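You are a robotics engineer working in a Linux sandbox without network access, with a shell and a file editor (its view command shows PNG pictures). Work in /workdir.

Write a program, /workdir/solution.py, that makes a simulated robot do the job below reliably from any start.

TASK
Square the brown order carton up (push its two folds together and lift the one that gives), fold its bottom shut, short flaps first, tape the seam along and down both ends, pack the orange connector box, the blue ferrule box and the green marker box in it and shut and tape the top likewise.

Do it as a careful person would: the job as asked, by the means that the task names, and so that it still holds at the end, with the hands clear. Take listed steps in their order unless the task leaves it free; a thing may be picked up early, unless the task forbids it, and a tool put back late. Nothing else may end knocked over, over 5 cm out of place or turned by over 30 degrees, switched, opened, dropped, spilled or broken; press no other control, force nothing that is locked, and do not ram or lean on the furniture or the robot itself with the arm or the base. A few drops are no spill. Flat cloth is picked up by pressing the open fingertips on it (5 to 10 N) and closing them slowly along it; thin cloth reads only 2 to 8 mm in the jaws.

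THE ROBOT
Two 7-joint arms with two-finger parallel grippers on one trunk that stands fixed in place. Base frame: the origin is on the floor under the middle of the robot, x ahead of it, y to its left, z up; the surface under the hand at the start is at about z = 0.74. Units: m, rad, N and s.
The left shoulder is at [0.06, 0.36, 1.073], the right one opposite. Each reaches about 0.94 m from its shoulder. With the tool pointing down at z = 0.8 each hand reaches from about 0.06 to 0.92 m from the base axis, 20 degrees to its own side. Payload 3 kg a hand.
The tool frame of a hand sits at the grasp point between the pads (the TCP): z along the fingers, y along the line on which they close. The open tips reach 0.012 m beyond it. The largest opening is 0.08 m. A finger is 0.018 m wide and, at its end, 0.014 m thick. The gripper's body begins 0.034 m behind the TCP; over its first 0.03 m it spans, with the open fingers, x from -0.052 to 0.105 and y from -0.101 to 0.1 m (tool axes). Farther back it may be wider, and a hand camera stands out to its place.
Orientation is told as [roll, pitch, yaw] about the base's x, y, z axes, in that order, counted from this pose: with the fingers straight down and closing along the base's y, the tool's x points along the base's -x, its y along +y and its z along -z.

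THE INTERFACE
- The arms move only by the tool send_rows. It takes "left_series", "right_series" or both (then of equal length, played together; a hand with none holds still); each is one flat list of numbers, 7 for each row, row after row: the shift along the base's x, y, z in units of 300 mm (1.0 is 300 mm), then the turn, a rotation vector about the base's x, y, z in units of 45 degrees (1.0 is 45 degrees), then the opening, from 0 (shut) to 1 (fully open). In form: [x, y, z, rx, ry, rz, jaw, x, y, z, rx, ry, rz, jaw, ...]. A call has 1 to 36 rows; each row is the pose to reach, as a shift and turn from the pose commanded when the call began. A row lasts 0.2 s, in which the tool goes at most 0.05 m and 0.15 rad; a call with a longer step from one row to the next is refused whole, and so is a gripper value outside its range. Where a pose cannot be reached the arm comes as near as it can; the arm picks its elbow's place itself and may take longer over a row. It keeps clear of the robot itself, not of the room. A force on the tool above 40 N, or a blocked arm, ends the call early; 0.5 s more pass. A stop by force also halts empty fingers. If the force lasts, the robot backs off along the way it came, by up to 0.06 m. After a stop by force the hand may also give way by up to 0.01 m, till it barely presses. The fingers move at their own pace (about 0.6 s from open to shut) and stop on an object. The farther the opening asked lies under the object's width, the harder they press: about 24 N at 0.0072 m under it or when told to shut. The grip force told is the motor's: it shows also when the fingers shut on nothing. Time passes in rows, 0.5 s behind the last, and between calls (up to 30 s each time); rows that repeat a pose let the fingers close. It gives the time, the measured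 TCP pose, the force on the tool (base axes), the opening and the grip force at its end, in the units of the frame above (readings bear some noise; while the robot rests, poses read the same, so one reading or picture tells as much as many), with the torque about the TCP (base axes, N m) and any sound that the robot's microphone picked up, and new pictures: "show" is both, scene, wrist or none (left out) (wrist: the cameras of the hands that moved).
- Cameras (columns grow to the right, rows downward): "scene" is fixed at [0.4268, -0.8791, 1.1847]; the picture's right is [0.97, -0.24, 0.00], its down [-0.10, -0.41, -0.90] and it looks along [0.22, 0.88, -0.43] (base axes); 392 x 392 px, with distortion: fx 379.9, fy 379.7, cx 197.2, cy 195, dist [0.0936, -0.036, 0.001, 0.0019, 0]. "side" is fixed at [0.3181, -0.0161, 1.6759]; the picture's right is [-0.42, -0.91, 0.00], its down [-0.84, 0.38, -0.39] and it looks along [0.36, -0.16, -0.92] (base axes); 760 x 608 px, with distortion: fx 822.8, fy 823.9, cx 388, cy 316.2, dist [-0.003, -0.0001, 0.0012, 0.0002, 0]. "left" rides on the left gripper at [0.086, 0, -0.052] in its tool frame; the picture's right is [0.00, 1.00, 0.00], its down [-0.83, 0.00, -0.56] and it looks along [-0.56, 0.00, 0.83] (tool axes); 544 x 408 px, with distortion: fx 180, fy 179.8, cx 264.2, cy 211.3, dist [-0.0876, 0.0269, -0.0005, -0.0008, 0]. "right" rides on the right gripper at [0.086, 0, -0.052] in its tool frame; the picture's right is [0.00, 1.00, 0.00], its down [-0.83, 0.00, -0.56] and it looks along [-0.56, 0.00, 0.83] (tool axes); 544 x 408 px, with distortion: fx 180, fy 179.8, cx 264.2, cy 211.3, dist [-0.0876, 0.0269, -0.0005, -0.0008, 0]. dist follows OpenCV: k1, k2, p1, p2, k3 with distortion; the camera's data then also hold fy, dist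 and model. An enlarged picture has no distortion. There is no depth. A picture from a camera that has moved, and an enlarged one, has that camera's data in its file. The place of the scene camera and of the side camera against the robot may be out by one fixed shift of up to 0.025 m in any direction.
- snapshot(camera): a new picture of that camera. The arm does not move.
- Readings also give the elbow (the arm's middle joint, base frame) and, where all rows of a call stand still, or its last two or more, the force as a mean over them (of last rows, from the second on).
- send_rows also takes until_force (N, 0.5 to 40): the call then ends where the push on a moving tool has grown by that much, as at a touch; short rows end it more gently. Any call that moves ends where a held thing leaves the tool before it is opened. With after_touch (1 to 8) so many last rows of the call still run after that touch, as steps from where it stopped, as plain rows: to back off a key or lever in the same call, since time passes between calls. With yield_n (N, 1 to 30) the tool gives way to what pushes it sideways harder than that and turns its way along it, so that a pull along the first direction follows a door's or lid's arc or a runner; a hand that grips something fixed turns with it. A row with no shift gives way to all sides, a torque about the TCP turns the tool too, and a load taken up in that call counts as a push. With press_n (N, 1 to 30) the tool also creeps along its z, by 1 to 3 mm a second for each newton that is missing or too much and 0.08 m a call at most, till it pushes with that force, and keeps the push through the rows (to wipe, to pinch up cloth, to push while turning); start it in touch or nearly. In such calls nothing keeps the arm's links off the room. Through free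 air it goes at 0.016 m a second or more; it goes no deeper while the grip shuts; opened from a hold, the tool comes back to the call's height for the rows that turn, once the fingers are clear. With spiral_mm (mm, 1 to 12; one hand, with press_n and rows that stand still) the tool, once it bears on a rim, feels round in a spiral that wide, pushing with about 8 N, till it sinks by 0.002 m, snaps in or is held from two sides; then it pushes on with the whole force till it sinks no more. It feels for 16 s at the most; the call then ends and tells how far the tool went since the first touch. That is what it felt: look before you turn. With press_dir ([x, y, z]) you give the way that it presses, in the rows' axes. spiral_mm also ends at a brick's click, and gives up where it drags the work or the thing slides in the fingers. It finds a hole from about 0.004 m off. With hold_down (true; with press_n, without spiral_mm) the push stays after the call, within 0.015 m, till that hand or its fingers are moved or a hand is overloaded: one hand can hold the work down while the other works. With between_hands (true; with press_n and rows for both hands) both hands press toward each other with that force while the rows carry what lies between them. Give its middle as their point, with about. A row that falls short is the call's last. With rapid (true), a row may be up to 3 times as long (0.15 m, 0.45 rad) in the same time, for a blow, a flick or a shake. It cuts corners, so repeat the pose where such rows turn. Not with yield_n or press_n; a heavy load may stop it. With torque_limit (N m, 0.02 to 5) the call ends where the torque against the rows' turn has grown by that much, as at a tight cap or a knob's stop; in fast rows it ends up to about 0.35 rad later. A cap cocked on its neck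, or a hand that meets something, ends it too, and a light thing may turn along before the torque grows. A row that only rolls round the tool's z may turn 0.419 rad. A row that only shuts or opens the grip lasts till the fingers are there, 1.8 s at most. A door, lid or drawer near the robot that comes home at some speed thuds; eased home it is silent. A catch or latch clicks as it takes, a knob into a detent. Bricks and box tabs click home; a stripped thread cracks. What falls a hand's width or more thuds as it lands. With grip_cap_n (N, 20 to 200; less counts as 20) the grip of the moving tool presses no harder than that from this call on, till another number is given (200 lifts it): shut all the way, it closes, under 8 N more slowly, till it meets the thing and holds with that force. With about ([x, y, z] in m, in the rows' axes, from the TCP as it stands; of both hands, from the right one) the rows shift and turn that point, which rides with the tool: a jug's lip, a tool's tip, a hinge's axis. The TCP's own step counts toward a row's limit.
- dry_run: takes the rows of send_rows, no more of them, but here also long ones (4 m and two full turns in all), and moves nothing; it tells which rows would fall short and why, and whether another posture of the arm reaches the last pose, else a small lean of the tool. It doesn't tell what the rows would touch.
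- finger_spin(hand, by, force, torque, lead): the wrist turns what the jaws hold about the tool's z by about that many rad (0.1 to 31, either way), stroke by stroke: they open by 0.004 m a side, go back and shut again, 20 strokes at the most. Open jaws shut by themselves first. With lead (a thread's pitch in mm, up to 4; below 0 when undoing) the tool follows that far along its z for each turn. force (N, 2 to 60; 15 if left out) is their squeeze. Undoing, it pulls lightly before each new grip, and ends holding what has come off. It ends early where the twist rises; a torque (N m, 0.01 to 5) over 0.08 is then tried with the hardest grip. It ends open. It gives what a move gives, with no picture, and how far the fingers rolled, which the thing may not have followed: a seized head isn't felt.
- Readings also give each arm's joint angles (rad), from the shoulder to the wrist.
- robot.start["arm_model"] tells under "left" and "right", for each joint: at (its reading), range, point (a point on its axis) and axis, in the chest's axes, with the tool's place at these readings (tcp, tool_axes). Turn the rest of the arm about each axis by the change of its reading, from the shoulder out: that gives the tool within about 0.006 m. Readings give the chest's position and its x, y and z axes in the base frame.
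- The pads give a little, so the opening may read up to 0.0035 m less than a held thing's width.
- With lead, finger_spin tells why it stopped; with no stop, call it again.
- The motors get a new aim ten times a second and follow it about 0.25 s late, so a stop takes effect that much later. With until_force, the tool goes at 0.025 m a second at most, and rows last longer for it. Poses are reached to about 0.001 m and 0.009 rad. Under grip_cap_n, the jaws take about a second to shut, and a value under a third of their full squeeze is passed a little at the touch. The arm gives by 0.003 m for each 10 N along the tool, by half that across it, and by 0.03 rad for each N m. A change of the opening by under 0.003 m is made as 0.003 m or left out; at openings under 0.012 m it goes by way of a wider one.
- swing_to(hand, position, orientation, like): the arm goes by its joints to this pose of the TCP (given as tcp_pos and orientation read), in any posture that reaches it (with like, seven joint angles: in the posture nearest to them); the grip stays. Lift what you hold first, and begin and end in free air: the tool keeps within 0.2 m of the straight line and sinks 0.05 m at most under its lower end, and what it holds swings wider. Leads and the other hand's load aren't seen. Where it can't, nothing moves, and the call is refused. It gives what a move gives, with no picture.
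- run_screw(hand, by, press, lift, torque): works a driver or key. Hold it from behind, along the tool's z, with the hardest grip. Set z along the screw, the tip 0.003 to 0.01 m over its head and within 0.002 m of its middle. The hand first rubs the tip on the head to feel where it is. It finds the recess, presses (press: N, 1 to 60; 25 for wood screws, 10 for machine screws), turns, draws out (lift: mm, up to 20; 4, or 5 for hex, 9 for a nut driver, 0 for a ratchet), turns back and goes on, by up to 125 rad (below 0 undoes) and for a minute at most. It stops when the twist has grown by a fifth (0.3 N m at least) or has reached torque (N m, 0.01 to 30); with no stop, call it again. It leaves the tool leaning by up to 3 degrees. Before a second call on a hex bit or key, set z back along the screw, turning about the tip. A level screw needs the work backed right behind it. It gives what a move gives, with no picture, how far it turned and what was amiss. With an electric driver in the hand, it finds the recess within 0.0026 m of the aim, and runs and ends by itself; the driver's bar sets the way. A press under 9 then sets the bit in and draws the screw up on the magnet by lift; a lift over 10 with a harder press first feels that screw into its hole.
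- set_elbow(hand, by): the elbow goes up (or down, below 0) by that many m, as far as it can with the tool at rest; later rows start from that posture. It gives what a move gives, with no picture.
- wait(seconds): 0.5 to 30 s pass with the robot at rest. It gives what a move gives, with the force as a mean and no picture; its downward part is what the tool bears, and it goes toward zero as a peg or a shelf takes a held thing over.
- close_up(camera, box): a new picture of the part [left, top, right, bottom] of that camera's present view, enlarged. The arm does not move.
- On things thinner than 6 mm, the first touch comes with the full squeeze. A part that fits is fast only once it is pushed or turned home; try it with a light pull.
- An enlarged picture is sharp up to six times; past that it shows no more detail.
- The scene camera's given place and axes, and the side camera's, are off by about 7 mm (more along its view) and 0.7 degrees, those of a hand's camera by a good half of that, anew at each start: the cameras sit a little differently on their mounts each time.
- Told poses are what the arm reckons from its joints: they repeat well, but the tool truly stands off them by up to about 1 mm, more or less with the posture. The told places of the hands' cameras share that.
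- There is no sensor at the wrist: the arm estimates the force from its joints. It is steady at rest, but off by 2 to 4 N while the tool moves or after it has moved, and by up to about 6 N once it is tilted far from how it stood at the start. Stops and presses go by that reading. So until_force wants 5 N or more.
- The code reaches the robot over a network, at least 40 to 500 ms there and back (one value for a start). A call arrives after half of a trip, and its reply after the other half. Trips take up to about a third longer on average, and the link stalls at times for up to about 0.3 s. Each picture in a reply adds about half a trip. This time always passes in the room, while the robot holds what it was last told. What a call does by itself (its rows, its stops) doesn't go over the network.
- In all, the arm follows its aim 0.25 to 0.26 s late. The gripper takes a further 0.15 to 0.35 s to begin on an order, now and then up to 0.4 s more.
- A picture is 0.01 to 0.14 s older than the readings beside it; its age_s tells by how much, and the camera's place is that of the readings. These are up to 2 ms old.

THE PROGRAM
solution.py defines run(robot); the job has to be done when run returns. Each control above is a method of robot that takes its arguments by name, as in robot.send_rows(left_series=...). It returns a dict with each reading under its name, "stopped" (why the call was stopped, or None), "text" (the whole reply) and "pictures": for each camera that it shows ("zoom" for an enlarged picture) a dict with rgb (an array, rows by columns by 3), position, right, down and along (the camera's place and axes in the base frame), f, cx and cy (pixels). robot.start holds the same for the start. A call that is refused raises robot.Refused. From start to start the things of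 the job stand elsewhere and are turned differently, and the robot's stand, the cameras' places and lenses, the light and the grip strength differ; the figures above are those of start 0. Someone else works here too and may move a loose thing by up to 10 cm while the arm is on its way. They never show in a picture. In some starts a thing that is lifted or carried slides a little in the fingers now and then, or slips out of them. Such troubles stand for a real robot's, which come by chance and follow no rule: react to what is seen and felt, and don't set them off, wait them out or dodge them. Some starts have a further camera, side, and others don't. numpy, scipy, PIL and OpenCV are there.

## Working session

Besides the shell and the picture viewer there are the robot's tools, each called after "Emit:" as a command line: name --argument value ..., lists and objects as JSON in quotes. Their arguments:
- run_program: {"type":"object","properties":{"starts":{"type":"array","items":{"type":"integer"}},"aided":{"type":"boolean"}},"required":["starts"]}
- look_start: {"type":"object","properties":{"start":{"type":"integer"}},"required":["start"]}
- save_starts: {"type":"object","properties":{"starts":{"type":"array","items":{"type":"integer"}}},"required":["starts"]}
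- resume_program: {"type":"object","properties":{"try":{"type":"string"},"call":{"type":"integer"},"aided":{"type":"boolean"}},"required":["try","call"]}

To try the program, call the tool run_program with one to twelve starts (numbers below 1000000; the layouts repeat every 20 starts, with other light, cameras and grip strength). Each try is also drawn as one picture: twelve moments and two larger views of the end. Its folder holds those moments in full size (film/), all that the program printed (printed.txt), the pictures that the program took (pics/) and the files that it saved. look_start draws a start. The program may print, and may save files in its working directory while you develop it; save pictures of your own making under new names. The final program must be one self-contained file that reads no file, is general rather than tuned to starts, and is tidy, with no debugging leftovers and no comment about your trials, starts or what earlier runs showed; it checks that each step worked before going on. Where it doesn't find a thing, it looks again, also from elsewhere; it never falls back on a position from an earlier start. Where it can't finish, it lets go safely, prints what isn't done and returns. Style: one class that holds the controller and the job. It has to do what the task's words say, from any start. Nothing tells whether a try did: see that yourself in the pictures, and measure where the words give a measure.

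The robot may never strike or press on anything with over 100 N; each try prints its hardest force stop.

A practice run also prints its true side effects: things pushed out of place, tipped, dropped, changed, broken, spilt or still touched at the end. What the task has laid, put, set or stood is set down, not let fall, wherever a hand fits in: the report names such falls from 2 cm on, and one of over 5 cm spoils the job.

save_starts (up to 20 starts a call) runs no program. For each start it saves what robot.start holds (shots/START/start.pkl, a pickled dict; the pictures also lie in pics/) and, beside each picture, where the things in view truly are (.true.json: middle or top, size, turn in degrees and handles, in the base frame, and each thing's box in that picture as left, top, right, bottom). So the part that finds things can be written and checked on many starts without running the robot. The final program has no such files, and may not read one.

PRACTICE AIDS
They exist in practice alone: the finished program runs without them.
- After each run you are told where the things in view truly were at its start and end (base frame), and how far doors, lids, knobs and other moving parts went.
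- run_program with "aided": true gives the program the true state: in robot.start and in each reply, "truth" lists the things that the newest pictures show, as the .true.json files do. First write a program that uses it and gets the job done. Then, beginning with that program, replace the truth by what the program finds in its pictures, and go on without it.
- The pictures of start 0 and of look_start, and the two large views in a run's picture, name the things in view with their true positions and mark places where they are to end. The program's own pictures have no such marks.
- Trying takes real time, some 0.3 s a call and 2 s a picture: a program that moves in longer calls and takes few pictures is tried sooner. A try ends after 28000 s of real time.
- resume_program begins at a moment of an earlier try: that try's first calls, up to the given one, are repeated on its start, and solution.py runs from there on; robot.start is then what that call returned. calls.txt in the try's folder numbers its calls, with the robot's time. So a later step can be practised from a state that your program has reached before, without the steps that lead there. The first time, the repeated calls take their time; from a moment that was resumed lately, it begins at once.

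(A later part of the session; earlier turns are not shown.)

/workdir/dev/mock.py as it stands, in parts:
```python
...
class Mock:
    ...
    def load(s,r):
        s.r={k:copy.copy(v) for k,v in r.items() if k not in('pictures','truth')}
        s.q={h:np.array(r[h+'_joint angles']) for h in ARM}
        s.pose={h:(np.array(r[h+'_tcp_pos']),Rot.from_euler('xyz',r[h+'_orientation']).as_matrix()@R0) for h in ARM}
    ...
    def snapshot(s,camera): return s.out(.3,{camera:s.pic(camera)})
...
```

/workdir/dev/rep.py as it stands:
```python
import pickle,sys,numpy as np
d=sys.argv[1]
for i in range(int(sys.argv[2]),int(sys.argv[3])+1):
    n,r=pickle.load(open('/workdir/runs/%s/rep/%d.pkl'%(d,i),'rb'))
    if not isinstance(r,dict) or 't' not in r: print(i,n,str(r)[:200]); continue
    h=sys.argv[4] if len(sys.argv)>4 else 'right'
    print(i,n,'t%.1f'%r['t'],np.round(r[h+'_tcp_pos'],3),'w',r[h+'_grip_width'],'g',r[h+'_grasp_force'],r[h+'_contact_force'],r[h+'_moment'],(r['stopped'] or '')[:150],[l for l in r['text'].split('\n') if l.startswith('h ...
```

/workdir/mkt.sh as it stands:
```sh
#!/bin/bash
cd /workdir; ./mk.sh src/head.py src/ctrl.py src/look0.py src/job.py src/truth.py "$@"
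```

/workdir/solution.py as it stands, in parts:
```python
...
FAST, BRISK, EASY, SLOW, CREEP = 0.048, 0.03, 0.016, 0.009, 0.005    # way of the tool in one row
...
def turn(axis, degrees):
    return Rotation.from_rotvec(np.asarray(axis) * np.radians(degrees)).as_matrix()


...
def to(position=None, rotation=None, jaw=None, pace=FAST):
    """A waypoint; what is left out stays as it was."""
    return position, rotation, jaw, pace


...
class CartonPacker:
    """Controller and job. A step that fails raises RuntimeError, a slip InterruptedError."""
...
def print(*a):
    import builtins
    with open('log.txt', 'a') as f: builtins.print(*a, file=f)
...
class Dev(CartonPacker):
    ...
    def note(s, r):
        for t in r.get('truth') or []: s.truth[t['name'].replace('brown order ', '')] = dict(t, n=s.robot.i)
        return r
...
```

Emit:
run_program --starts '[38,19,17,12]' --aided true

```text
start 38: the program ran to its end; ended at 217 s after 88 calls; force stops 1, the hardest at 44 N; side effects: oc carton left is still touched; oc carton right bottom is still touched; picture: runs/040_start38/film.png
truly, at the start (base frame, m): brown order carton middle [0.549, -0.192, 0.742], turned -91.0 degrees; orange connector box middle [0.489, 0.146, 0.76], turned 115.0 degrees; brown order carton inside top [0.504, -0.191, 0.823], turned -91.0 degrees; blue ferrule box middle [0.344, 0.098, 0.758], turned -116.0 degrees; green marker box middle [0.592, 0.098, 0.756], turned -107.0 degrees; brown order carton back wall middle [0.546, -0.352, 0.751], turned to 178.0 degrees (shut 90.0, open 0.0); brown order carton back top flap middle [0.637, -0.354, 0.751], turned to 0.0 degrees (shut 90.0, open 0.0); brown order carton back bottom flap middle [0.454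, -0.35, 0.751], turned to 0.0 degrees (shut 90.0, open 0.0); brown order carton front top flap middle [0.64, -0.194, 0.742], turned to 0.0 degrees (shut 90.0, open 0.0); brown order carton left wall middle [0.55, -0.162, 0.748], turned to 2.0 degrees (shut 90.0, open 0.0); brown order carton left top flap middle [0.637, -0.164, 0.748], turned to 0.0 degrees (shut 90.0, open 0.0); brown order carton front bottom flap middle [0.458, -0.19, 0.742], turned to 0.0 degrees (shut 90.0, open 0.0); brown order carton left bottom flap middle [0.462, -0.16, 0.748], turned to 0.0 degrees (shut 90.0, open 0.0); carton leaflet middle [0.851, -0.245, 0.873], turned -109.0 degrees; blue tape gun middle [0.535, -0.606, 0.769], turned 18.0 degrees
truly, at the end (base frame, m): brown order carton middle [0.53, 0.01, 0.871], turned 17.0 degrees; orange connector box middle [0.72, 0.324, 0.76], turned 90.0 degrees; brown order carton inside top [0.505, 0.088, 0.916], turned 17.0 degrees; blue ferrule box middle [0.639, 0.327, 0.758], turned -90.0 degrees; green marker box middle [0.798, 0.326, 0.756], turned -90.0 degrees; brown order carton right bottom flap middle [0.576, 0.112, 0.918], turned to 90.9 degrees (shut 90.0, open 0.0); brown order carton right wall middle [0.615, 0.123, 0.871], turned to 87.6 degrees (shut 90.0, open 0.0); brown order carton left wall middle [0.402, 0.056, 0.871], turned to 87.6 degrees (shut 90.0, open 0.0); brown order carton left bottom flap middle [0.441, 0.067, 0.918], turned to 91.0 degrees (shut 90.0, open 0.0); brown order carton back bottom flap middle [0.5, 0.13, 0.922], turned to 90.3 degrees (shut 90.0, open 0.0); brown order carton back wall middle [0.487, 0.168, 0.871], turned to 92.4 degrees (shut 90.0, open 0.0); brown order carton front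 bottom flap middle [0.518, 0.049, 0.922], turned to 90.3 degrees (shut 90.0, open 0.0); brown order carton left top flap middle [0.402, 0.056, 0.784], turned to 0.0 degrees (shut 90.0, open 0.0); brown order carton right top flap middle [0.615, 0.122, 0.784], turned to 0.0 degrees (shut 90.0, open 0.0); brown order carton back top flap middle [0.487, 0.169, 0.78], turned to -0.7 degrees (shut 90.0, open 0.0); brown order carton front top flap middle [0.529, 0.011, 0.78], turned to 1.3 degrees (shut 90.0, open 0.0)
truly, parts that move: brown order carton back wall turns from 90 (shut) to 0 (open) degrees: 178 at the start, 89.7 to 178 on the way, 92.4 at the end; brown order carton back top flap turns from 90 (shut) to 0 (open) degrees: 0 at the start, -1 to 0.9 on the way, -0.7 at the end; brown order carton back bottom flap turns from 90 (shut) to 0 (open) degrees: 0 at the start, -0.5 to 90.5 on the way, 90.3 at the end; brown order carton front top flap turns from 90 (shut) to 0 (open) degrees: 0 at the start, 0 to 1.6 on the way, 1.3 at the end; brown order carton left wall turns from 90 (shut) to 0 (open) degrees: 2 at the start, 2 to 90.3 on the way, 87.6 at the end; brown order carton left top flap turns from 90 (shut) to 0 (open) degrees: 0 at the start, 0 to 0 on the way, 0 at the end; brown order carton front bottom flap turns from 90 (shut) to 0 (open) degrees: 0 at the start, -0.5 to 90.4 on the way, 90.3 at the end; brown order carton left bottom flap turns from 90 (shut) to 0 (open) degrees: 0 at the start, 0 to 167.3 on the way, 91 at the end

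start 19: the program ran to its end; ended at 32 s after 17 calls; force stops 1, the hardest at 40 N; side effects: oc connectors is still touched; picture: runs/040_start19/film.png
truly, at the start (base frame, m): orange connector box middle [0.404, 0.239, 0.76], turned 95.0 degrees; brown order carton inside top [0.409, -0.012, 0.823], turned -10.0 degrees; blue ferrule box middle [0.719, 0.178, 0.758], turned -4.0 degrees; green marker box middle [0.567, 0.216, 0.756], turned 36.0 degrees; brown order carton back bottom flap middle [0.559, -0.085, 0.751], turned to 0.0 degrees (shut 90.0, open 0.0); brown order carton right bottom flap middle [0.589, -0.086, 0.745], turned to -0.0 degrees (shut 90.0, open 0.0); brown order carton left top flap middle [0.402, 0.124, 0.748], turned to 0.0 degrees (shut 90.0, open 0.0); brown order carton back wall middle [0.574, 0.005, 0.751], turned to 178.0 degrees (shut 90.0, open 0.0); brown order carton front top flap middle [0.432, 0.122, 0.742], turned to 0.0 degrees (shut 90.0, open 0.0); brown order carton front bottom flap middle [0.401, -0.058, 0.742], turned to 0.0 degrees (shut 90.0, open 0.0); brown order carton left bottom flap middle [0.372, -0.049, 0.748], turned to 0.0 degrees (shut 90.0, open 0.0); brown order carton right wall middle [0.604, 0.0, 0.745], turned to 2.0 degrees (shut 90.0, open 0.0); blue tape gun middle [0.507, -0.33, 0.769], turned 30.0 degrees; brown order carton left wall middle [0.387, 0.037, 0.748], turned to 2.0 degrees (shut 90.0, open 0.0); brown order carton back top flap middle [0.59, 0.095, 0.751], turned to 0.0 degrees (shut 90.0, open 0.0); brown order carton right top flap middle [0.619, 0.086, 0.745], turned to -0.0 degrees (shut 90.0, open 0.0)
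truly, at the end (base frame, m): orange connector box middle [0.462, 0.245, 0.76], turned 92.0 degrees; brown order carton inside top [0.409, -0.012, 0.823], turned -10.0 degrees; blue ferrule box middle [0.8, 0.325, 0.758], turned -90.0 degrees; green marker box middle [0.72, 0.325, 0.756], turned 90.0 degrees; brown order carton left top flap middle [0.402, 0.124, 0.748], turned to 0.0 degrees (shut 90.0, open 0.0); brown order carton front top flap middle [0.432, 0.122, 0.742], turned to 0.0 degrees (shut 90.0, open 0.0); brown order carton left wall middle [0.387, 0.037, 0.748], turned to 2.0 degrees (shut 90.0, open 0.0); brown order carton back top flap middle [0.59, 0.095, 0.751], turned to 0.0 degrees (shut 90.0, open 0.0); brown order carton right top flap middle [0.619, 0.086, 0.745], turned to -0.0 degrees (shut 90.0, open 0.0); brown order carton back wall middle [0.574, 0.005, 0.751], turned to 178.0 degrees (shut 90.0, open 0.0); brown order carton left bottom flap middle [0.372, -0.049, 0.748], turned to 0.0 degrees (shut 90.0, open 0.0); blue tape gun middle [0.507, -0.33, 0.769], turned 30.0 degrees; brown order carton front bottom flap middle [0.401, -0.058, 0.742], turned to 0.0 degrees (shut 90.0, open 0.0); brown order carton right wall middle [0.604, 0.0, 0.745], turned to 2.0 degrees (shut 90.0, open 0.0); brown order carton back bottom flap middle [0.559, -0.085, 0.751], turned to 0.0 degrees (shut 90.0, open 0.0); brown order carton right bottom flap middle [0.589, -0.086, 0.745], turned to -0.0 degrees (shut 90.0, open 0.0)
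truly, parts that move: brown order carton back bottom flap turns from 90 (shut) to 0 (open) degrees: 0 at the start, 0 to 0 on the way, 0 at the end; brown order carton right bottom flap turns from 90 (shut) to 0 (open) degrees: -0 at the start, -0 to -0 on the way, -0 at the end; brown order carton left top flap turns from 90 (shut) to 0 (open) degrees: 0 at the start, 0 to 0 on the way, 0 at the end; brown order carton back wall turns from 90 (shut) to 0 (open) degrees: 178 at the start, 178 to 178 on the way, 178 at the end; brown order carton front top flap turns from 90 (shut) to 0 (open) degrees: 0 at the start, 0 to 0 on the way, 0 at the end; brown order carton front bottom flap turns from 90 (shut) to 0 (open) degrees: 0 at the start, 0 to 0 on the way, 0 at the end; brown order carton left bottom flap turns from 90 (shut) to 0 (open) degrees: 0 at the start, 0 to 0 on the way, 0 at the end; brown order carton right wall turns from 90 (shut) to 0 (open) degrees: 2 at the start, 2 to 2 on the way, 2 at the end

start 17: the program ran to its end; ended at 231 s after 90 calls; force stops 1, the hardest at 43 N; side effects: oc carton right is still touched; oc carton left is still touched; oc carton right bottom is still touched; picture: runs/040_start17/film.png
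truly, at the start (base frame, m): brown order carton middle [0.394, -0.118, 0.742], turned -100.0 degrees; orange connector box middle [0.446, 0.136, 0.76], turned -171.0 degrees; brown order carton inside top [0.351, -0.11, 0.823], turned -100.0 degrees; blue ferrule box middle [0.326, 0.223, 0.758], turned 141.0 degrees; green marker box middle [0.649, 0.158, 0.756], turned 18.0 degrees; brown order carton back top flap middle [0.456, -0.292, 0.751], turned to 0.0 degrees (shut 90.0, open 0.0); brown order carton front top flap middle [0.484, -0.134, 0.742], turned to 0.0 degrees (shut 90.0, open 0.0); brown order carton back wall middle [0.366, -0.275, 0.751], turned to 178.0 degrees (shut 90.0, open 0.0); brown order carton left top flap middle [0.486, -0.104, 0.748], turned to 0.0 degrees (shut 90.0, open 0.0); carton leaflet middle [0.723, -0.205, 0.873], turned -90.0 degrees; brown order carton left wall middle [0.4, -0.088, 0.748], turned to 2.0 degrees (shut 90.0, open 0.0); brown order carton back bottom flap middle [0.276, -0.259, 0.751], turned to 0.0 degrees (shut 90.0, open 0.0); brown order carton front bottom flap middle [0.305, -0.102, 0.742], turned to 0.0 degrees (shut 90.0, open 0.0); brown order carton left bottom flap middle [0.314, -0.073, 0.748], turned to 0.0 degrees (shut 90.0, open 0.0); blue tape gun middle [0.454, -0.494, 0.769], turned -1.0 degrees
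truly, at the end (base frame, m): brown order carton middle [0.532, 0.01, 0.872], turned 18.0 degrees; orange connector box middle [0.721, 0.326, 0.76], turned 90.0 degrees; brown order carton inside top [0.507, 0.088, 0.916], turned 18.0 degrees; blue ferrule box middle [0.64, 0.325, 0.758], turned 90.0 degrees; green marker box middle [0.8, 0.325, 0.756], turned 90.0 degrees; brown order carton right bottom flap middle [0.577, 0.112, 0.918], turned to 90.0 degrees (shut 90.0, open 0.0); brown order carton right wall middle [0.616, 0.123, 0.871], turned to 87.6 degrees (shut 90.0, open 0.0); brown order carton left wall middle [0.403, 0.055, 0.872], turned to 87.6 degrees (shut 90.0, open 0.0); brown order carton left bottom flap middle [0.442, 0.065, 0.918], turned to 90.0 degrees (shut 90.0, open 0.0); brown order carton back bottom flap middle [0.5, 0.129, 0.922], turned to 90.2 degrees (shut 90.0, open 0.0); brown order carton back wall middle [0.488, 0.167, 0.872], turned to 92.4 degrees (shut 90.0, open 0.0); brown order carton front bottom flap middle [0.519, 0.048, 0.922], turned to 90.3 degrees (shut 90.0, open 0.0); brown order carton left top flap middle [0.404, 0.055, 0.784], turned to 0.9 degrees (shut 90.0, open 0.0); brown order carton right top flap middle [0.616, 0.123, 0.784], turned to 0.0 degrees (shut 90.0, open 0.0); brown order carton back top flap middle [0.488, 0.168, 0.78], turned to -1.0 degrees (shut 90.0, open 0.0); brown order carton front top flap middle [0.531, 0.011, 0.78], turned to 1.4 degrees (shut 90.0, open 0.0)
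truly, parts that move: brown order carton back top flap turns from 90 (shut) to 0 (open) degrees: 0 at the start, -2.9 to 1 on the way, -1 at the end; brown order carton front top flap turns from 90 (shut) to 0 (open) degrees: 0 at the start, 0 to 3.1 on the way, 1.4 at the end; brown order carton back wall turns from 90 (shut) to 0 (open) degrees: 178 at the start, 90.3 to 178 on the way, 92.4 at the end; brown order carton left top flap turns from 90 (shut) to 0 (open) degrees: 0 at the start, 0 to 0.9 on the way, 0.9 at the end; brown order carton left wall turns from 90 (shut) to 0 (open) degrees: 2 at the start, 2 to 89.7 on the way, 87.6 at the end; brown order carton back bottom flap turns from 90 (shut) to 0 (open) degrees: 0 at the start, -0.2 to 90.4 on the way, 90.2 at the end; brown order carton front bottom flap turns from 90 (shut) to 0 (open) degrees: 0 at the start, -0.2 to 90.4 on the way, 90.3 at the end; brown order carton left bottom flap turns from 90 (shut) to 0 (open) degrees: 0 at the start, 0 to 169.4 on the way, 90 at the end

start 12: the program ran to its end; ended at 12 s after 9 calls; force stops 1, the hardest at 40 N; side effects: oc markers is still touched; picture: runs/040_start12/film.png
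truly, at the start (base frame, m): brown order carton middle [0.53, -0.122, 0.742], turned -87.0 degrees; orange connector box middle [0.429, 0.093, 0.76], turned -53.0 degrees; brown order carton inside top [0.485, -0.124, 0.823], turned -87.0 degrees; blue ferrule box middle [0.574, 0.065, 0.758], turned -179.0 degrees; green marker box middle [0.735, 0.05, 0.756], turned -55.0 degrees; brown order carton back wall middle [0.537, -0.282, 0.751], turned to 178.0 degrees (shut 90.0, open 0.0); brown order carton right wall middle [0.538, -0.312, 0.745], turned to 2.0 degrees (shut 90.0, open 0.0); brown order carton back bottom flap middle [0.446, -0.286, 0.751], turned to 0.0 degrees (shut 90.0, open 0.0); brown order carton right bottom flap middle [0.451, -0.316, 0.745], turned to -0.0 degrees (shut 90.0, open 0.0); brown order carton back top flap middle [0.628, -0.278, 0.751], turned to 0.0 degrees (shut 90.0, open 0.0); blue tape gun middle [0.562, -0.501, 0.769], turned 18.0 degrees; brown order carton front bottom flap middle [0.439, -0.126, 0.742], turned to 0.0 degrees (shut 90.0, open 0.0); brown order carton left wall middle [0.528, -0.092, 0.748], turned to 2.0 degrees (shut 90.0, open 0.0); brown order carton front top flap middle [0.621, -0.118, 0.742], turned to 0.0 degrees (shut 90.0, open 0.0); brown order carton left bottom flap middle [0.441, -0.096, 0.748], turned to 0.0 degrees (shut 90.0, open 0.0); brown order carton left top flap middle [0.616, -0.088, 0.748], turned to 0.0 degrees (shut 90.0, open 0.0)
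truly, at the end (base frame, m): brown order carton middle [0.53, -0.122, 0.742], turned -87.0 degrees; orange connector box middle [0.429, 0.093, 0.76], turned -53.0 degrees; brown order carton inside top [0.485, -0.124, 0.823], turned -87.0 degrees; blue ferrule box middle [0.574, 0.065, 0.758], turned -179.0 degrees; green marker box middle [0.755, -0.004, 0.756], turned -55.0 degrees; brown order carton left top flap middle [0.616, -0.088, 0.748], turned to 0.0 degrees (shut 90.0, open 0.0); brown order carton front top flap middle [0.621, -0.118, 0.742], turned to 0.0 degrees (shut 90.0, open 0.0); brown order carton left wall middle [0.528, -0.092, 0.748], turned to 2.0 degrees (shut 90.0, open 0.0); carton leaflet middle [0.957, -0.136, 0.873], turned -91.0 degrees; brown order carton back wall middle [0.537, -0.282, 0.751], turned to 178.0 degrees (shut 90.0, open 0.0); brown order carton right wall middle [0.538, -0.312, 0.745], turned to 2.0 degrees (shut 90.0, open 0.0); brown order carton back bottom flap middle [0.446, -0.286, 0.751], turned to 0.0 degrees (shut 90.0, open 0.0); brown order carton right bottom flap middle [0.451, -0.316, 0.745], turned to -0.0 degrees (shut 90.0, open 0.0); blue tape gun middle [0.562, -0.501, 0.769], turned 18.0 degrees; brown order carton left bottom flap middle [0.441, -0.096, 0.748], turned to 0.0 degrees (shut 90.0, open 0.0); brown order carton back top flap middle [0.628, -0.278, 0.751], turned to 0.0 degrees (shut 90.0, open 0.0)
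truly, parts that move: brown order carton back wall turns from 90 (shut) to 0 (open) degrees: 178 at the start, 178 to 178 on the way, 178 at the end; brown order carton right wall turns from 90 (shut) to 0 (open) degrees: 2 at the start, 2 to 2 on the way, 2 at the end; brown order carton back bottom flap turns from 90 (shut) to 0 (open) degrees: 0 at the start, 0 to 0 on the way, 0 at the end; brown order carton right bottom flap turns from 90 (shut) to 0 (open) degrees: -0 at the start, -0 to -0 on the way, -0 at the end; brown order carton back top flap turns from 90 (shut) to 0 (open) degrees: 0 at the start, 0 to 0 on the way, 0 at the end; brown order carton front bottom flap turns from 90 (shut) to 0 (open) degrees: 0 at the start, 0 to 0 on the way, 0 at the end; brown order carton left wall turns from 90 (shut) to 0 (open) degrees: 2 at the start, 2 to 2 on the way, 2 at the end; brown order carton front top flap turns from 90 (shut) to 0 (open) degrees: 0 at the start, 0 to 0 on the way, 0 at the end
```

```bash
cd /workdir && S=12 ./lgs 200 12 | head -9; S=19 ./lgs 200 16 | head -12;  S=38 M="s/xx//" ./lgs 260 48 | head -38; S=17 M="s/xx//" ./lgs 260 36 | head -27
```

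```text
/workdir/runs/040_start12
 self.move([to(grip + Z * 0.04, hold, 0.88), to(grip, pace=EASY), to(jaw=0)])
 ~~~~~~~~~^^^^^^^^^^^^^^^^^^^^^^^^^^^^^^^^^^^^^^^^^^^^^^^^^^^^^^^^^^^^^^^^^^^
 File "solution.py", line 166, in move
 self.send(series, **options)
 ~~~~~~~~~^^^^^^^^^^^^^^^^^^^
 File "solution.py", line 642, in send
 try: super().send(series, **kw)
 ~~~~~~~~~~~~^^^^^^^^^^^^^^
/workdir/runs/040_start19
 orange connector box [0.404, 0.239, 0.76] 95.0 0
#17 t32 pick_box<park_box |l p[0.406 0.24 0.792] e[1.8 0.8 23.2] stopped in row 5 (left hand): the force on the tool passed its limit at 40 N (the readings are from after the 
Traceback self.pick_box(name, 0, 0.011)
 File "solution.py", line 241, in pick_box
 self.move([to(grip + Z * 0.04, hold, 0.88), to(grip, pace=EASY), to(jaw=0)])
 ~~~~~~~~~^^^^^^^^^^^^^^^^^^^^^^^^^^^^^^^^^^^^^^^^^^^^^^^^^^^^^^^^^^^^^^^^^^^
 File "solution.py", line 166, in move
 self.send(series, **options)
 ~~~~~~~~~^^^^^^^^^^^^^^^^^^^
 File "solution.py", line 642, in send
 try: super().send(series, **kw)
/workdir/runs/040_start38
#43 t96 turn_by_flap<<module> |l p[0.408 0.078 0.983] w3.1 g41 M[-0.3 0.3 0.2] |r p[0.45 -0.28 1.081] 
#44 t100 turn_by_flap<<module> |l p[0.483 0.2 1.044] 
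#45 t105 overlook<find_carton |l p[0.452 0.286 1.15] |r p[0.45 -0.061 1.152] 
#46 t106 overlook<find_carton |l p[0.45 0.29 1.156] |r p[0.45 -0.049 1.156] 
 bottom open [0.4865 0.121] 11.9 d [-14. 1.] -0.1 z 0.871 0.871 ftf=1 lw=74 
#49 t114 fold_bottom<<module> |l p[0.624 0.148 0.89] e[-0.9 -1.9 0.7] |r p[0.349 0.092 0.89] e[1.4 -0.1 1.7] F[5. 1. 4.] 
#50 t116 fold_bottom<<module> |l p[0.651 0.156 1.031] |r p[0.321 0.086 1.031] 
#51 t124 press_long_flaps<fold_bottom |l p[0.467 0.217 1.053] |r p[0.506 0.025 1.053] 
#52 t127 overlook<find_carton |l p[0.437 0.291 1.155] |r p[0.436 -0.05 1.155] 
 bottom folded [0.4865 0.12] 11.9 d [0. -1.] 0.0 z 0.871 0.871 kbf=43 ktf=1 fbf=43 ftf=1 lbf=98 lw=88 rbf=98 
#56 t130 tape_half<tape |r p[0.45 -0.28 1.08] 
#58 t137 hold_flaps<tape_half |l p[0.583 0.139 0.938] e[0.6 -1.2 4.6] F[-2. -0. 10.] 
#59 t139 take_gun<take_gun |r p[0.5 -0.636 0.936] 
 gun [0.535, -0.606, 0.769] 18.0 0
#61 t143 take_gun<take_gun |r p[0.5 -0.636 0.767] w21.8 g42 M[-0.2 -0.5 0.1] 
#63 t149 lay_strip<tape_half |r p[0.474 0.119 1.121] w21.8 g42 M[-0.5 0.1 0.4] 
#64 t153 lay_strip<tape_half |r p[0.397 0.104 1.122] e[0.3 0.4 -2.2] F[4. -2. 6.] w21.8 g42 M[0.1 -0.1 0.3] heard: rip, rip, rip 
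#65 t161 lay_strip<tape_half |r p[0.239 0.07 1.06] e[-1.5 -0.5 -2.5] w21.8 g42 M[-0.3 0.5 0.3] heard: rip, rip 
#66 t165 lay_strip<tape_half |r p[0.2 0.061 0.997] e[-1.7 -0.9 -4.1] w21.8 g42 M[-0.3 0.8 0.2] 
#67 t168 lay_strip<tape_half |r p[0.2 0.061 0.942] e[-3. -1.5 -3.9] F[-7. -2. -2.] w21.8 g42 M[-0.3 0.8 0.1] heard: rip 
#68 t169 lay_strip<tape_half |r p[0.278 0.077 1.028] e[-0.7 -0.9 -3.3] w21.8 g42 M[-0.5 0.7 -0.1] heard: snap 
#69 t177 lay_strip<tape_half |r p[0.5 -0.636 0.884] e[-0.8 -0.7 -3.2] 
#70 t179 tape_half<tape |l p[0.582 0.139 1.054] |r p[0.45 -0.281 1.077] e[0.2 -0.7 -2.8] 
#71 t184 overlook<find_carton |l p[0.443 0.282 1.094] |r p[0.437 -0.062 1.091] e[-0.3 -0.7 -3.6] 
#72 t185 overlook<find_carton |l p[0.436 0.289 1.096] |r p[0.436 -0.05 1.092] e[-0.2 -0.4 -3.2] 
 bottom shut [0.488 0.1195] 12.7 d [2. -1.] 0.8 z 0.871 0.871 kbf=90 fbf=90 ftf=1 lbf=93 lw=88 rbf=94 
#77 t192 shift<tape |l p[0.468 0.211 0.91] e[0.1 1.4 -0.8] F[-1. 8. -0.] |r p[0.51 0.026 0.911] e[1.4 -3. -0.4] F[1. -6. 1.] 
#78 t196 shift<tape |l p[0.589 0.136 0.916] F[10. 3. -0.] |r p[0.402 0.108 0.914] F[-12. -2. 2.] 
#79 t199 shift<tape |l p[0.613 0.144 1.019] e[-3.3 -0.4 -2.] |r p[0.388 0.094 1.021] e[3.7 -1. -0.2] 
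#80 t204 overlook<find_carton |l p[0.454 0.283 1.09] e[-3.9 -0.4 -2.4] |r p[0.451 -0.044 1.092] e[4.5 -0.4 -0.3] 
#81 t204 overlook<find_carton |l p[0.446 0.289 1.094] e[-4.3 -0.9 -1.8] |r p[0.454 -0.051 1.095] e[4.4 -0.6 -0.2] 
 bottom shut [0.515 0.048] 102.9 d [15. -72.] 0.9 z 0.871 0.871 kbf=90 fbf=90 ftf=1 lbf=92 lw=88 rbf=91 
#86 t212 shift<tape |l p[0.488 0.17 0.91] e[0. 2.1 -0.9] F[-0. 6. -1.] |r p[0.544 -0.074 0.912] e[1.2 -2.4 0.7] F[3. -6. 1.] 
#87 t216 shift<tape |l p[0.618 0.14 0.93] F[6. 3. 29.] |r p[0.378 0.103 0.914] F[-10. -2. 4.] 
#88 t217 shift<tape |l p[0.62 0.14 0.93] e[-25.7 -10.7 -91.1] |r p[0.379 0.1 0.913] e[24.3 11.2 -107.6] stopped in row 4 (left hand): the force on the tool passed its limit at 44 N (the readings are from after the 
Traceback "solution.py", line 170, in move_both
 self.move(*([waypoints(side * inward, *setting) for setting in settings] for side in (1, -1)))
/workdir/runs/040_start17
#61 t150 take_gun<take_gun |r p[0.411 -0.51 0.937] 
 gun [0.454, -0.494, 0.769] -1.0 0
#63 t154 take_gun<take_gun |r p[0.412 -0.51 0.766] w22.0 g44 M[-0.2 0.4 0.1] 
#65 t160 lay_strip<tape_half |r p[0.474 0.12 1.121] F[-2. -1. -5.] w22.0 g44 M[0.3 0.4 -0.1] 
#66 t164 lay_strip<tape_half |r p[0.398 0.104 1.12] e[1. -0.4 -3.8] F[-1. -1. 8.] w22.0 g44 M[0.3 0.2 -0.1] heard: rip, rip, rip 
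#67 t172 lay_strip<tape_half |r p[0.239 0.071 1.056] e[-1. -0.2 -6.1] F[-5. -2. -6.] w22.0 g44 M[0.4 0.7 -0.2] heard: rip 
#68 t176 lay_strip<tape_half |r p[0.2 0.063 0.995] e[-1.5 0.2 -6.1] F[-5. -3. -6.] w22.0 g44 M[0.4 0.7 -0.1] 
#69 t179 lay_strip<tape_half |r p[0.2 0.063 0.94] e[-3.6 -0.4 -5.2] F[-8. -2. -5.] w22.0 g44 M[0.3 0.9 -0.] heard: rip 
#70 t180 lay_strip<tape_half |r p[0.277 0.08 1.026] e[-1.6 0.3 -5.5] F[-5. -3. -5.] w22.0 g44 M[0.2 0.8 -0.2] heard: snap 
#71 t188 lay_strip<tape_half |r p[0.41 -0.51 0.882] e[-1.3 -0. -5.4] 
#72 t190 tape_half<tape |l p[0.582 0.141 1.053] |r p[0.449 -0.279 1.074] e[-1.1 0.6 -6.2] 
#73 t195 overlook<find_carton |l p[0.443 0.284 1.093] |r p[0.436 -0.06 1.089] e[-1.2 0.4 -6.2] 
#74 t196 overlook<find_carton |l p[0.437 0.29 1.096] |r p[0.436 -0.049 1.09] e[-0.7 0. -5.6] 
 bottom shut [0.4875 0.1205] 12.1 d [1. -1.] 0.3 z 0.871 0.871 kbf=90 ktf=1 fbf=90 ftf=1 lbf=91 lw=88 rbf=90 
#79 t204 shift<tape |l p[0.468 0.212 0.91] e[0.4 1.4 -0.6] F[-3. 7. -1.] |r p[0.508 0.027 0.91] e[1. -2.6 -1.] F[2. -6. -1.] 
#80 t208 shift<tape |l p[0.59 0.138 0.916] F[11. 3. 1.] |r p[0.402 0.108 0.914] F[-11. -3. -1.] 
#81 t211 shift<tape |l p[0.612 0.143 1.018] e[-4.1 -2.1 -2.7] |r p[0.389 0.094 1.021] e[5.1 -1.3 0.4] 
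#82 t216 overlook<find_carton |l p[0.454 0.281 1.089] e[-3.9 -2. -3.] |r p[0.451 -0.044 1.092] e[4.2 -1.1 0.] 
#83 t218 overlook<find_carton |l p[0.446 0.288 1.093] e[-3.6 -1.9 -2.8] |r p[0.454 -0.05 1.095] e[4.3 0.3 -0.1] 
 bottom shut [0.509 0.0755] 101.9 d [9. -44.] -0.1 z 0.871 0.871 kbf=90 ktf=1 fbf=90 ftf=1 lbf=90 ltf=1 lw=88 rbf=90 
#88 t225 shift<tape |l p[0.483 0.197 0.91] e[-0.4 1.7 -0.8] F[-1. 7. -1.] |r p[0.535 -0.047 0.911] e[0.5 -2.5 0.2] F[3. -7. -1.] 
#89 t229 shift<tape |l p[0.619 0.141 0.929] F[9. 3. 25.] |r p[0.378 0.104 0.915] F[-12. -3. 1.] 
#90 t230 shift<tape |l p[0.621 0.14 0.929] e[-24.2 -10.4 -91.6] |r p[0.379 0.101 0.912] e[24.5 11.6 -109.1] stopped in row 4 (left hand): the force on the tool passed its limit at 43 N (the readings are from after the 
Traceback "solution.py", line 170, in move_both
 self.move(*([waypoints(side * inward, *setting) for setting in settings] for side in (1, -1)))
 ~~~~~~~~~^^^^^^^^^^^^^^^^^^^^^^^^^^^^^^^^^^^^^^^^^^^^^^^^^^^^^^^^^^^^^^^^^^^^^^^^^^^^^^^^^^^^^
```

View /workdir/runs/040_start38/film.png

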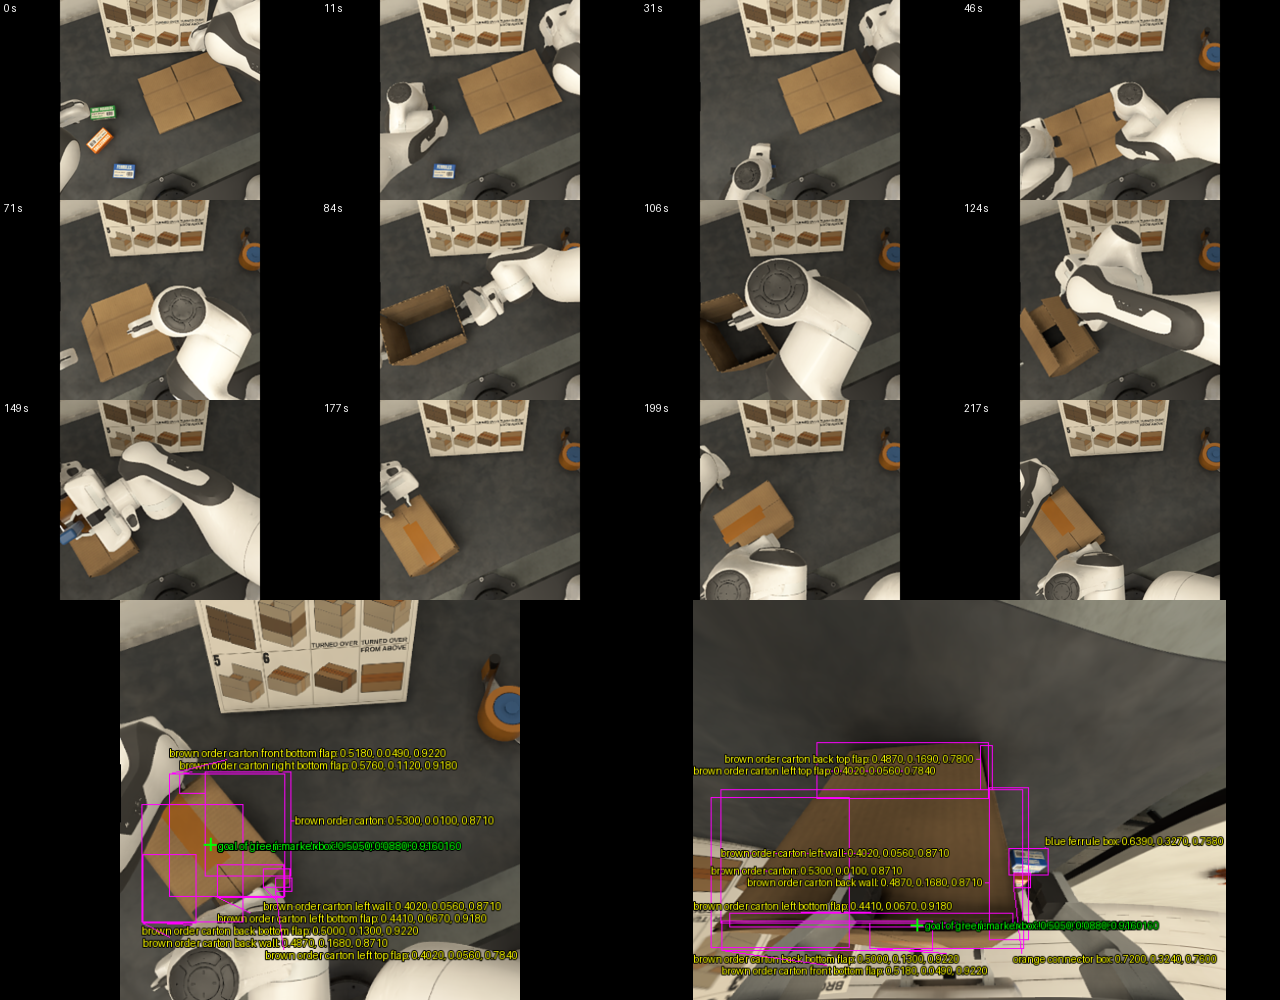

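```bash
cd /workdir && cat mk.sh; cat > dev/x1.py <<'E'

_carry = CartonPacker.carry
def carry(s, middle, path, force):
    if s.robot.i < 77: return _carry(s, middle, path, force)
    def see():
        s.note(s.robot.snapshot(camera='side')); s.note(s.robot.snapshot(camera='scene'))
        print('  ', [(s.truth['carton %s wall' % k]['centre']) for k in ('left', 'right', 'back')], s.reading['left_joint angles'], s.reading['right_joint angles'], s.reading['left_orientation'], s.reading['right_orientation'])
    see()
    _carry(s, middle, [to(Z * .014, pace=SLOW)], force); see()
    for k in range(4):
        _carry(s, middle + Z * .014, [to(Z * 0, turn(Z, -22.5))], force); see()
    raise SystemExit
CartonPacker.carry = carry
E
R="'040_start38',77" ./mkt.sh dev/x1.py; grep -n "RESUME" solution.py | head -3; python dev/rep.py 2>&1 | head -5; python - <<'E'
import pickle
for i in (78,87):
    print(pickle.load(open('/workdir/runs/040_start38/rep/%d.pkl'%i,'rb'))[1]['text'][:1500])
E
```

```text
#!/bin/bash
# usage: [R="'012_start18',13"] mk.sh files...
cd /workdir; (cat "$@"; echo "RESUME=(${R})"; cat dev/replay.py) > solution.py; python3 -m py_compile solution.py
709:RESUME=('040_start38',77)
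713:    """Development only: records every reply; with RESUME it feeds the recorded ones back first."""
717:        if RESUME:
Traceback (most recent call last):
  File "/workdir/dev/rep.py", line 2, in <module>
    d=sys.argv[1]
      ~~~~~~~~^^^
IndexError: list index out of range
t: 196.2
left_tcp_pos: [0.5888, 0.1364, 0.9155]
left_orientation: [0.007, -0.23, -2.922]
left_contact_force: [10.1, 2.7, -0.5]
left_moment: [-0.06, 0.14, 0.4]
left_grip_width: 0.0799
left_grasp_force: 0.1
left_joint angles: [0.731, 0.398, -0.393, 1.951, 0.325, 1.04, -2.765]
left_elbow: [0.2252, 0.255, 1.335]
right_tcp_pos: [0.402, 0.1082, 0.914]
right_orientation: [0.004, -0.243, 0.197]
right_contact_force: [-11.6, -2.0, 1.8]
right_moment: [-0.21, -0.11, -0.17]
right_grip_width: 0.0799
right_grasp_force: 0.1
right_joint angles: [1.508, 0.298, -0.545, 2.239, -0.037, 0.473, 0.831]
right_elbow: [0.1129, -0.2031, 1.3541]
left joints allow a turn about the tool's z of: [0.873, -4.887]
right joints allow a turn about the tool's z of: [1.92, -4.712]
chest position: [0.0, -0.0, 1.073]
chest axes: [[1.0, 0.0, 0.0], [0.0, 1.0, 0.0], [0.0, 0.0, 1.0]]
t: 215.7
left_tcp_pos: [0.6179, 0.1405, 0.9296]
left_orientation: [0.012, -0.243, -2.931]
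left_contact_force: [6.3, 2.7, 28.8]
left_moment: [-0.18, 0.31, 0.28]
left_grip_width: 0.0799
left_grasp_force: 0.1
left_joint angles: [0.623, 0.443, -0.318, 1.826, 0.297, 1.117, -2.77]
left_elbow: [0.2431, 0.26, 1.3248]
right_tcp_pos: [0.3781, 0.1029, 0.9139]
right_orientation: [-0.002, -0.239, 0.197]
right_contact_force: [-10.4, -1.9, 4.0]
right_moment: [-0.08, 0.17, -0.19]
right_grip_width: 0.0799
right_grasp_force: 0.1
right_joint angles: [1.197, 0.22, -0.213, 2.29, -0.269, 0.485, 1.026]
right_elbow: [0.1301, -0.2291, 1.3638]
left joints allow a turn about the tool's z of: [0.873, -5.061]
right joints allow a turn about the tool's z of: [1.92, -4.887]
chest position: [-0.0006, -0.0002, 1.073]
chest axes: [[1.0, 0.0, 0.0006], [0.0, 1.0, 0.0001], [-0.0006, -0.0001, 1.0]]
```

Emit:
resume_program --try "040_start38" --call 77 --aided true

```text
start 38: the program ran to its end; ended at 200 s after 17 calls; force stops 0; side effects: oc carton is still touched; oc carton back is still touched; picture: runs/041_start38/film.png
truly, at the start (base frame, m): brown order carton middle [0.549, -0.192, 0.742], turned -91.0 degrees; orange connector box middle [0.489, 0.146, 0.76], turned 115.0 degrees; brown order carton inside top [0.504, -0.191, 0.823], turned -91.0 degrees; blue ferrule box middle [0.344, 0.098, 0.758], turned -116.0 degrees; green marker box middle [0.592, 0.098, 0.756], turned -107.0 degrees; brown order carton back wall middle [0.546, -0.352, 0.751], turned to 178.0 degrees (shut 90.0, open 0.0); brown order carton back top flap middle [0.637, -0.354, 0.751], turned to 0.0 degrees (shut 90.0, open 0.0); brown order carton back bottom flap middle [0.454, -0.35, 0.751], turned to 0.0 degrees (shut 90.0, open 0.0); brown order carton front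 top flap middle [0.64, -0.194, 0.742], turned to 0.0 degrees (shut 90.0, open 0.0); brown order carton left wall middle [0.55, -0.162, 0.748], turned to 2.0 degrees (shut 90.0, open 0.0); brown order carton left top flap middle [0.637, -0.164, 0.748], turned to 0.0 degrees (shut 90.0, open 0.0); brown order carton front bottom flap middle [0.458, -0.19, 0.742], turned to 0.0 degrees (shut 90.0, open 0.0); brown order carton left bottom flap middle [0.462, -0.16, 0.748], turned to 0.0 degrees (shut 90.0, open 0.0); carton leaflet middle [0.851, -0.245, 0.873], turned -109.0 degrees; blue tape gun middle [0.535, -0.606, 0.769], turned 18.0 degrees
truly, at the end (base frame, m): brown order carton middle [0.58, 0.074, 0.872], turned 102.0 degrees; orange connector box middle [0.72, 0.324, 0.76], turned 90.0 degrees; brown order carton inside top [0.5, 0.057, 0.916], turned 102.0 degrees; blue ferrule box middle [0.639, 0.327, 0.758], turned -90.0 degrees; green marker box middle [0.798, 0.326, 0.756], turned -90.0 degrees; brown order carton back bottom flap middle [0.458, 0.055, 0.922], turned to 90.3 degrees (shut 90.0, open 0.0); brown order carton back wall middle [0.418, 0.047, 0.871], turned to 92.4 degrees (shut 90.0, open 0.0); brown order carton front bottom flap middle [0.54, 0.066, 0.922], turned to 90.3 degrees (shut 90.0, open 0.0); brown order carton right bottom flap middle [0.483, 0.13, 0.916], turned to 93.1 degrees (shut 90.0, open 0.0); brown order carton right wall middle [0.476, 0.17, 0.872], turned to 87.6 degrees (shut 90.0, open 0.0); brown order carton back top flap middle [0.419, 0.047, 0.78], turned to 0.5 degrees (shut 90.0, open 0.0); brown order carton front top flap middle [0.579, 0.074, 0.78], turned to 1.0 degrees (shut 90.0, open 0.0);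 brown order carton left bottom flap middle [0.515, -0.009, 0.916], turned to 92.7 degrees (shut 90.0, open 0.0); brown order carton right top flap middle [0.476, 0.17, 0.784], turned to 0.0 degrees (shut 90.0, open 0.0); brown order carton left wall middle [0.522, -0.049, 0.872], turned to 87.6 degrees (shut 90.0, open 0.0); brown order carton left top flap middle [0.522, -0.049, 0.784], turned to 0.0 degrees (shut 90.0, open 0.0)
truly, parts that move: brown order carton back wall turns from 90 (shut) to 0 (open) degrees: 178 at the start, 89.7 to 178 on the way, 92.4 at the end; brown order carton back top flap turns from 90 (shut) to 0 (open) degrees: 0 at the start, -0.8 to 0.9 on the way, 0.5 at the end; brown order carton back bottom flap turns from 90 (shut) to 0 (open) degrees: 0 at the start, -0.5 to 90.5 on the way, 90.3 at the end; brown order carton front top flap turns from 90 (shut) to 0 (open) degrees: 0 at the start, 0 to 1.3 on the way, 1 at the end; brown order carton left wall turns from 90 (shut) to 0 (open) degrees: 2 at the start, 2 to 90.3 on the way, 87.6 at the end; brown order carton left top flap turns from 90 (shut) to 0 (open) degrees: 0 at the start, 0 to 0 on the way, 0 at the end; brown order carton front bottom flap turns from 90 (shut) to 0 (open) degrees: 0 at the start, -0.5 to 90.4 on the way, 90.3 at the end; brown order carton left bottom flap turns from 90 (shut) to 0 (open) degrees: 0 at the start, 0 to 167.3 on the way, 92.7 at the end
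```

```bash
cd /workdir && M="s/xx//" ./lgs 330 14; ./vw 4 380 304 'pics/*side.png'; ls runs/041_start38/pics
```

```text
/workdir/runs/041_start38
======== live from here 77
#77 t192 shift<tape |l p[0.468 0.211 0.91] e[0.1 1.4 -0.8] F[-1. 8. -0.] |r p[0.51 0.026 0.911] e[1.4 -3. -0.4] F[1. -6. 1.] 
 [[0.597, 0.143, 0.871], [0.379, 0.094, 0.871], [0.503, 0.038, 0.871]] [0.859, -0.091, -0.534, 2.684, 0.382, 0.433, -1.363] [0.911, 0.323, -0.239, 2.117, 0.494, 0.66, -1.491] [0.005, -0.243, -1.347] [0.004, -0.244, 1.792]
#80 t194 shift<tape |l p[0.468 0.211 0.924] F[-3. 12. -3.] |r p[0.51 0.026 0.925] F[5. -12. 2.] 
 [[0.597, 0.143, 0.871], [0.379, 0.094, 0.871], [0.503, 0.038, 0.871]] [0.834, -0.134, -0.52, 2.683, 0.307, 0.468, -1.302] [0.915, 0.298, -0.246, 2.114, 0.466, 0.686, -1.466] [0.005, -0.241, -1.347] [0.003, -0.241, 1.793]
#83 t195 shift<tape |l p[0.503 0.212 0.925] F[3. 16. 0.] |r p[0.471 0.025 0.923] F[-2. -14. 0.] 
 [[0.599, 0.099, 0.871], [0.379, 0.137, 0.871], [0.472, 0.038, 0.871]] [0.853, 0.0, -0.578, 2.505, 0.403, 0.649, -1.785] [1.025, 0.206, -0.281, 2.281, 0.431, 0.515, -1.007] [0.002, -0.241, -1.738] [0.01, -0.239, 1.4]
#86 t197 shift<tape |l p[0.536 0.201 0.926] F[8. 11. -1.] |r p[0.434 0.041 0.923] F[-8. -13. 2.] 
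 [[0.595, 0.052, 0.872], [0.406, 0.17, 0.872], [0.454, 0.043, 0.871]] [0.82, 0.133, -0.552, 2.325, 0.414, 0.808, -2.164] [1.18, 0.162, -0.349, 2.377, 0.248, 0.393, -0.389] [0.009, -0.232, -2.131] [0.0, -0.232, 1.011]
#89 t198 shift<tape |l p[0.561 0.178 0.926] F[12. 10. -1.] |r p[0.406 0.069 0.922] F[-12. -9. 1.] 
 [[0.574, -0.003, 0.871], [0.444, 0.179, 0.871], [0.441, 0.043, 0.871]] [0.775, 0.253, -0.489, 2.149, 0.382, 0.948, -2.485] [1.36, 0.176, -0.452, 2.375, 0.014, 0.379, 0.29] [0.007, -0.237, -2.524] [-0.002, -0.239, 0.62]
#92 t200 shift<tape |l p[0.576 0.147 0.927] F[12. 4. -2.] |r p[0.393 0.106 0.924] F[-11. -4. 2.] 
 [[0.522, -0.049, 0.871], [0.476, 0.17, 0.871], [0.418, 0.047, 0.871]] [0.747, 0.335, -0.417, 2.012, 0.312, 1.035, -2.751] [1.504, 0.251, -0.531, 2.258, -0.089, 0.497, 0.862] [0.009, -0.232, -2.901] [0.0, -0.239, 0.211]
102_side.json
102_side.png
103_scene.json
103_scene.png
105_side.json
105_side.png
106_scene.json
106_scene.png
108_side.json
108_side.png
109_scene.json
109_scene.png
111_side.json
111_side.png
112_scene.json
112_scene.png
114_side.json
114_side.png
115_scene.json
115_scene.png
117_side.json
117_side.png
118_scene.json
118_scene.png
```

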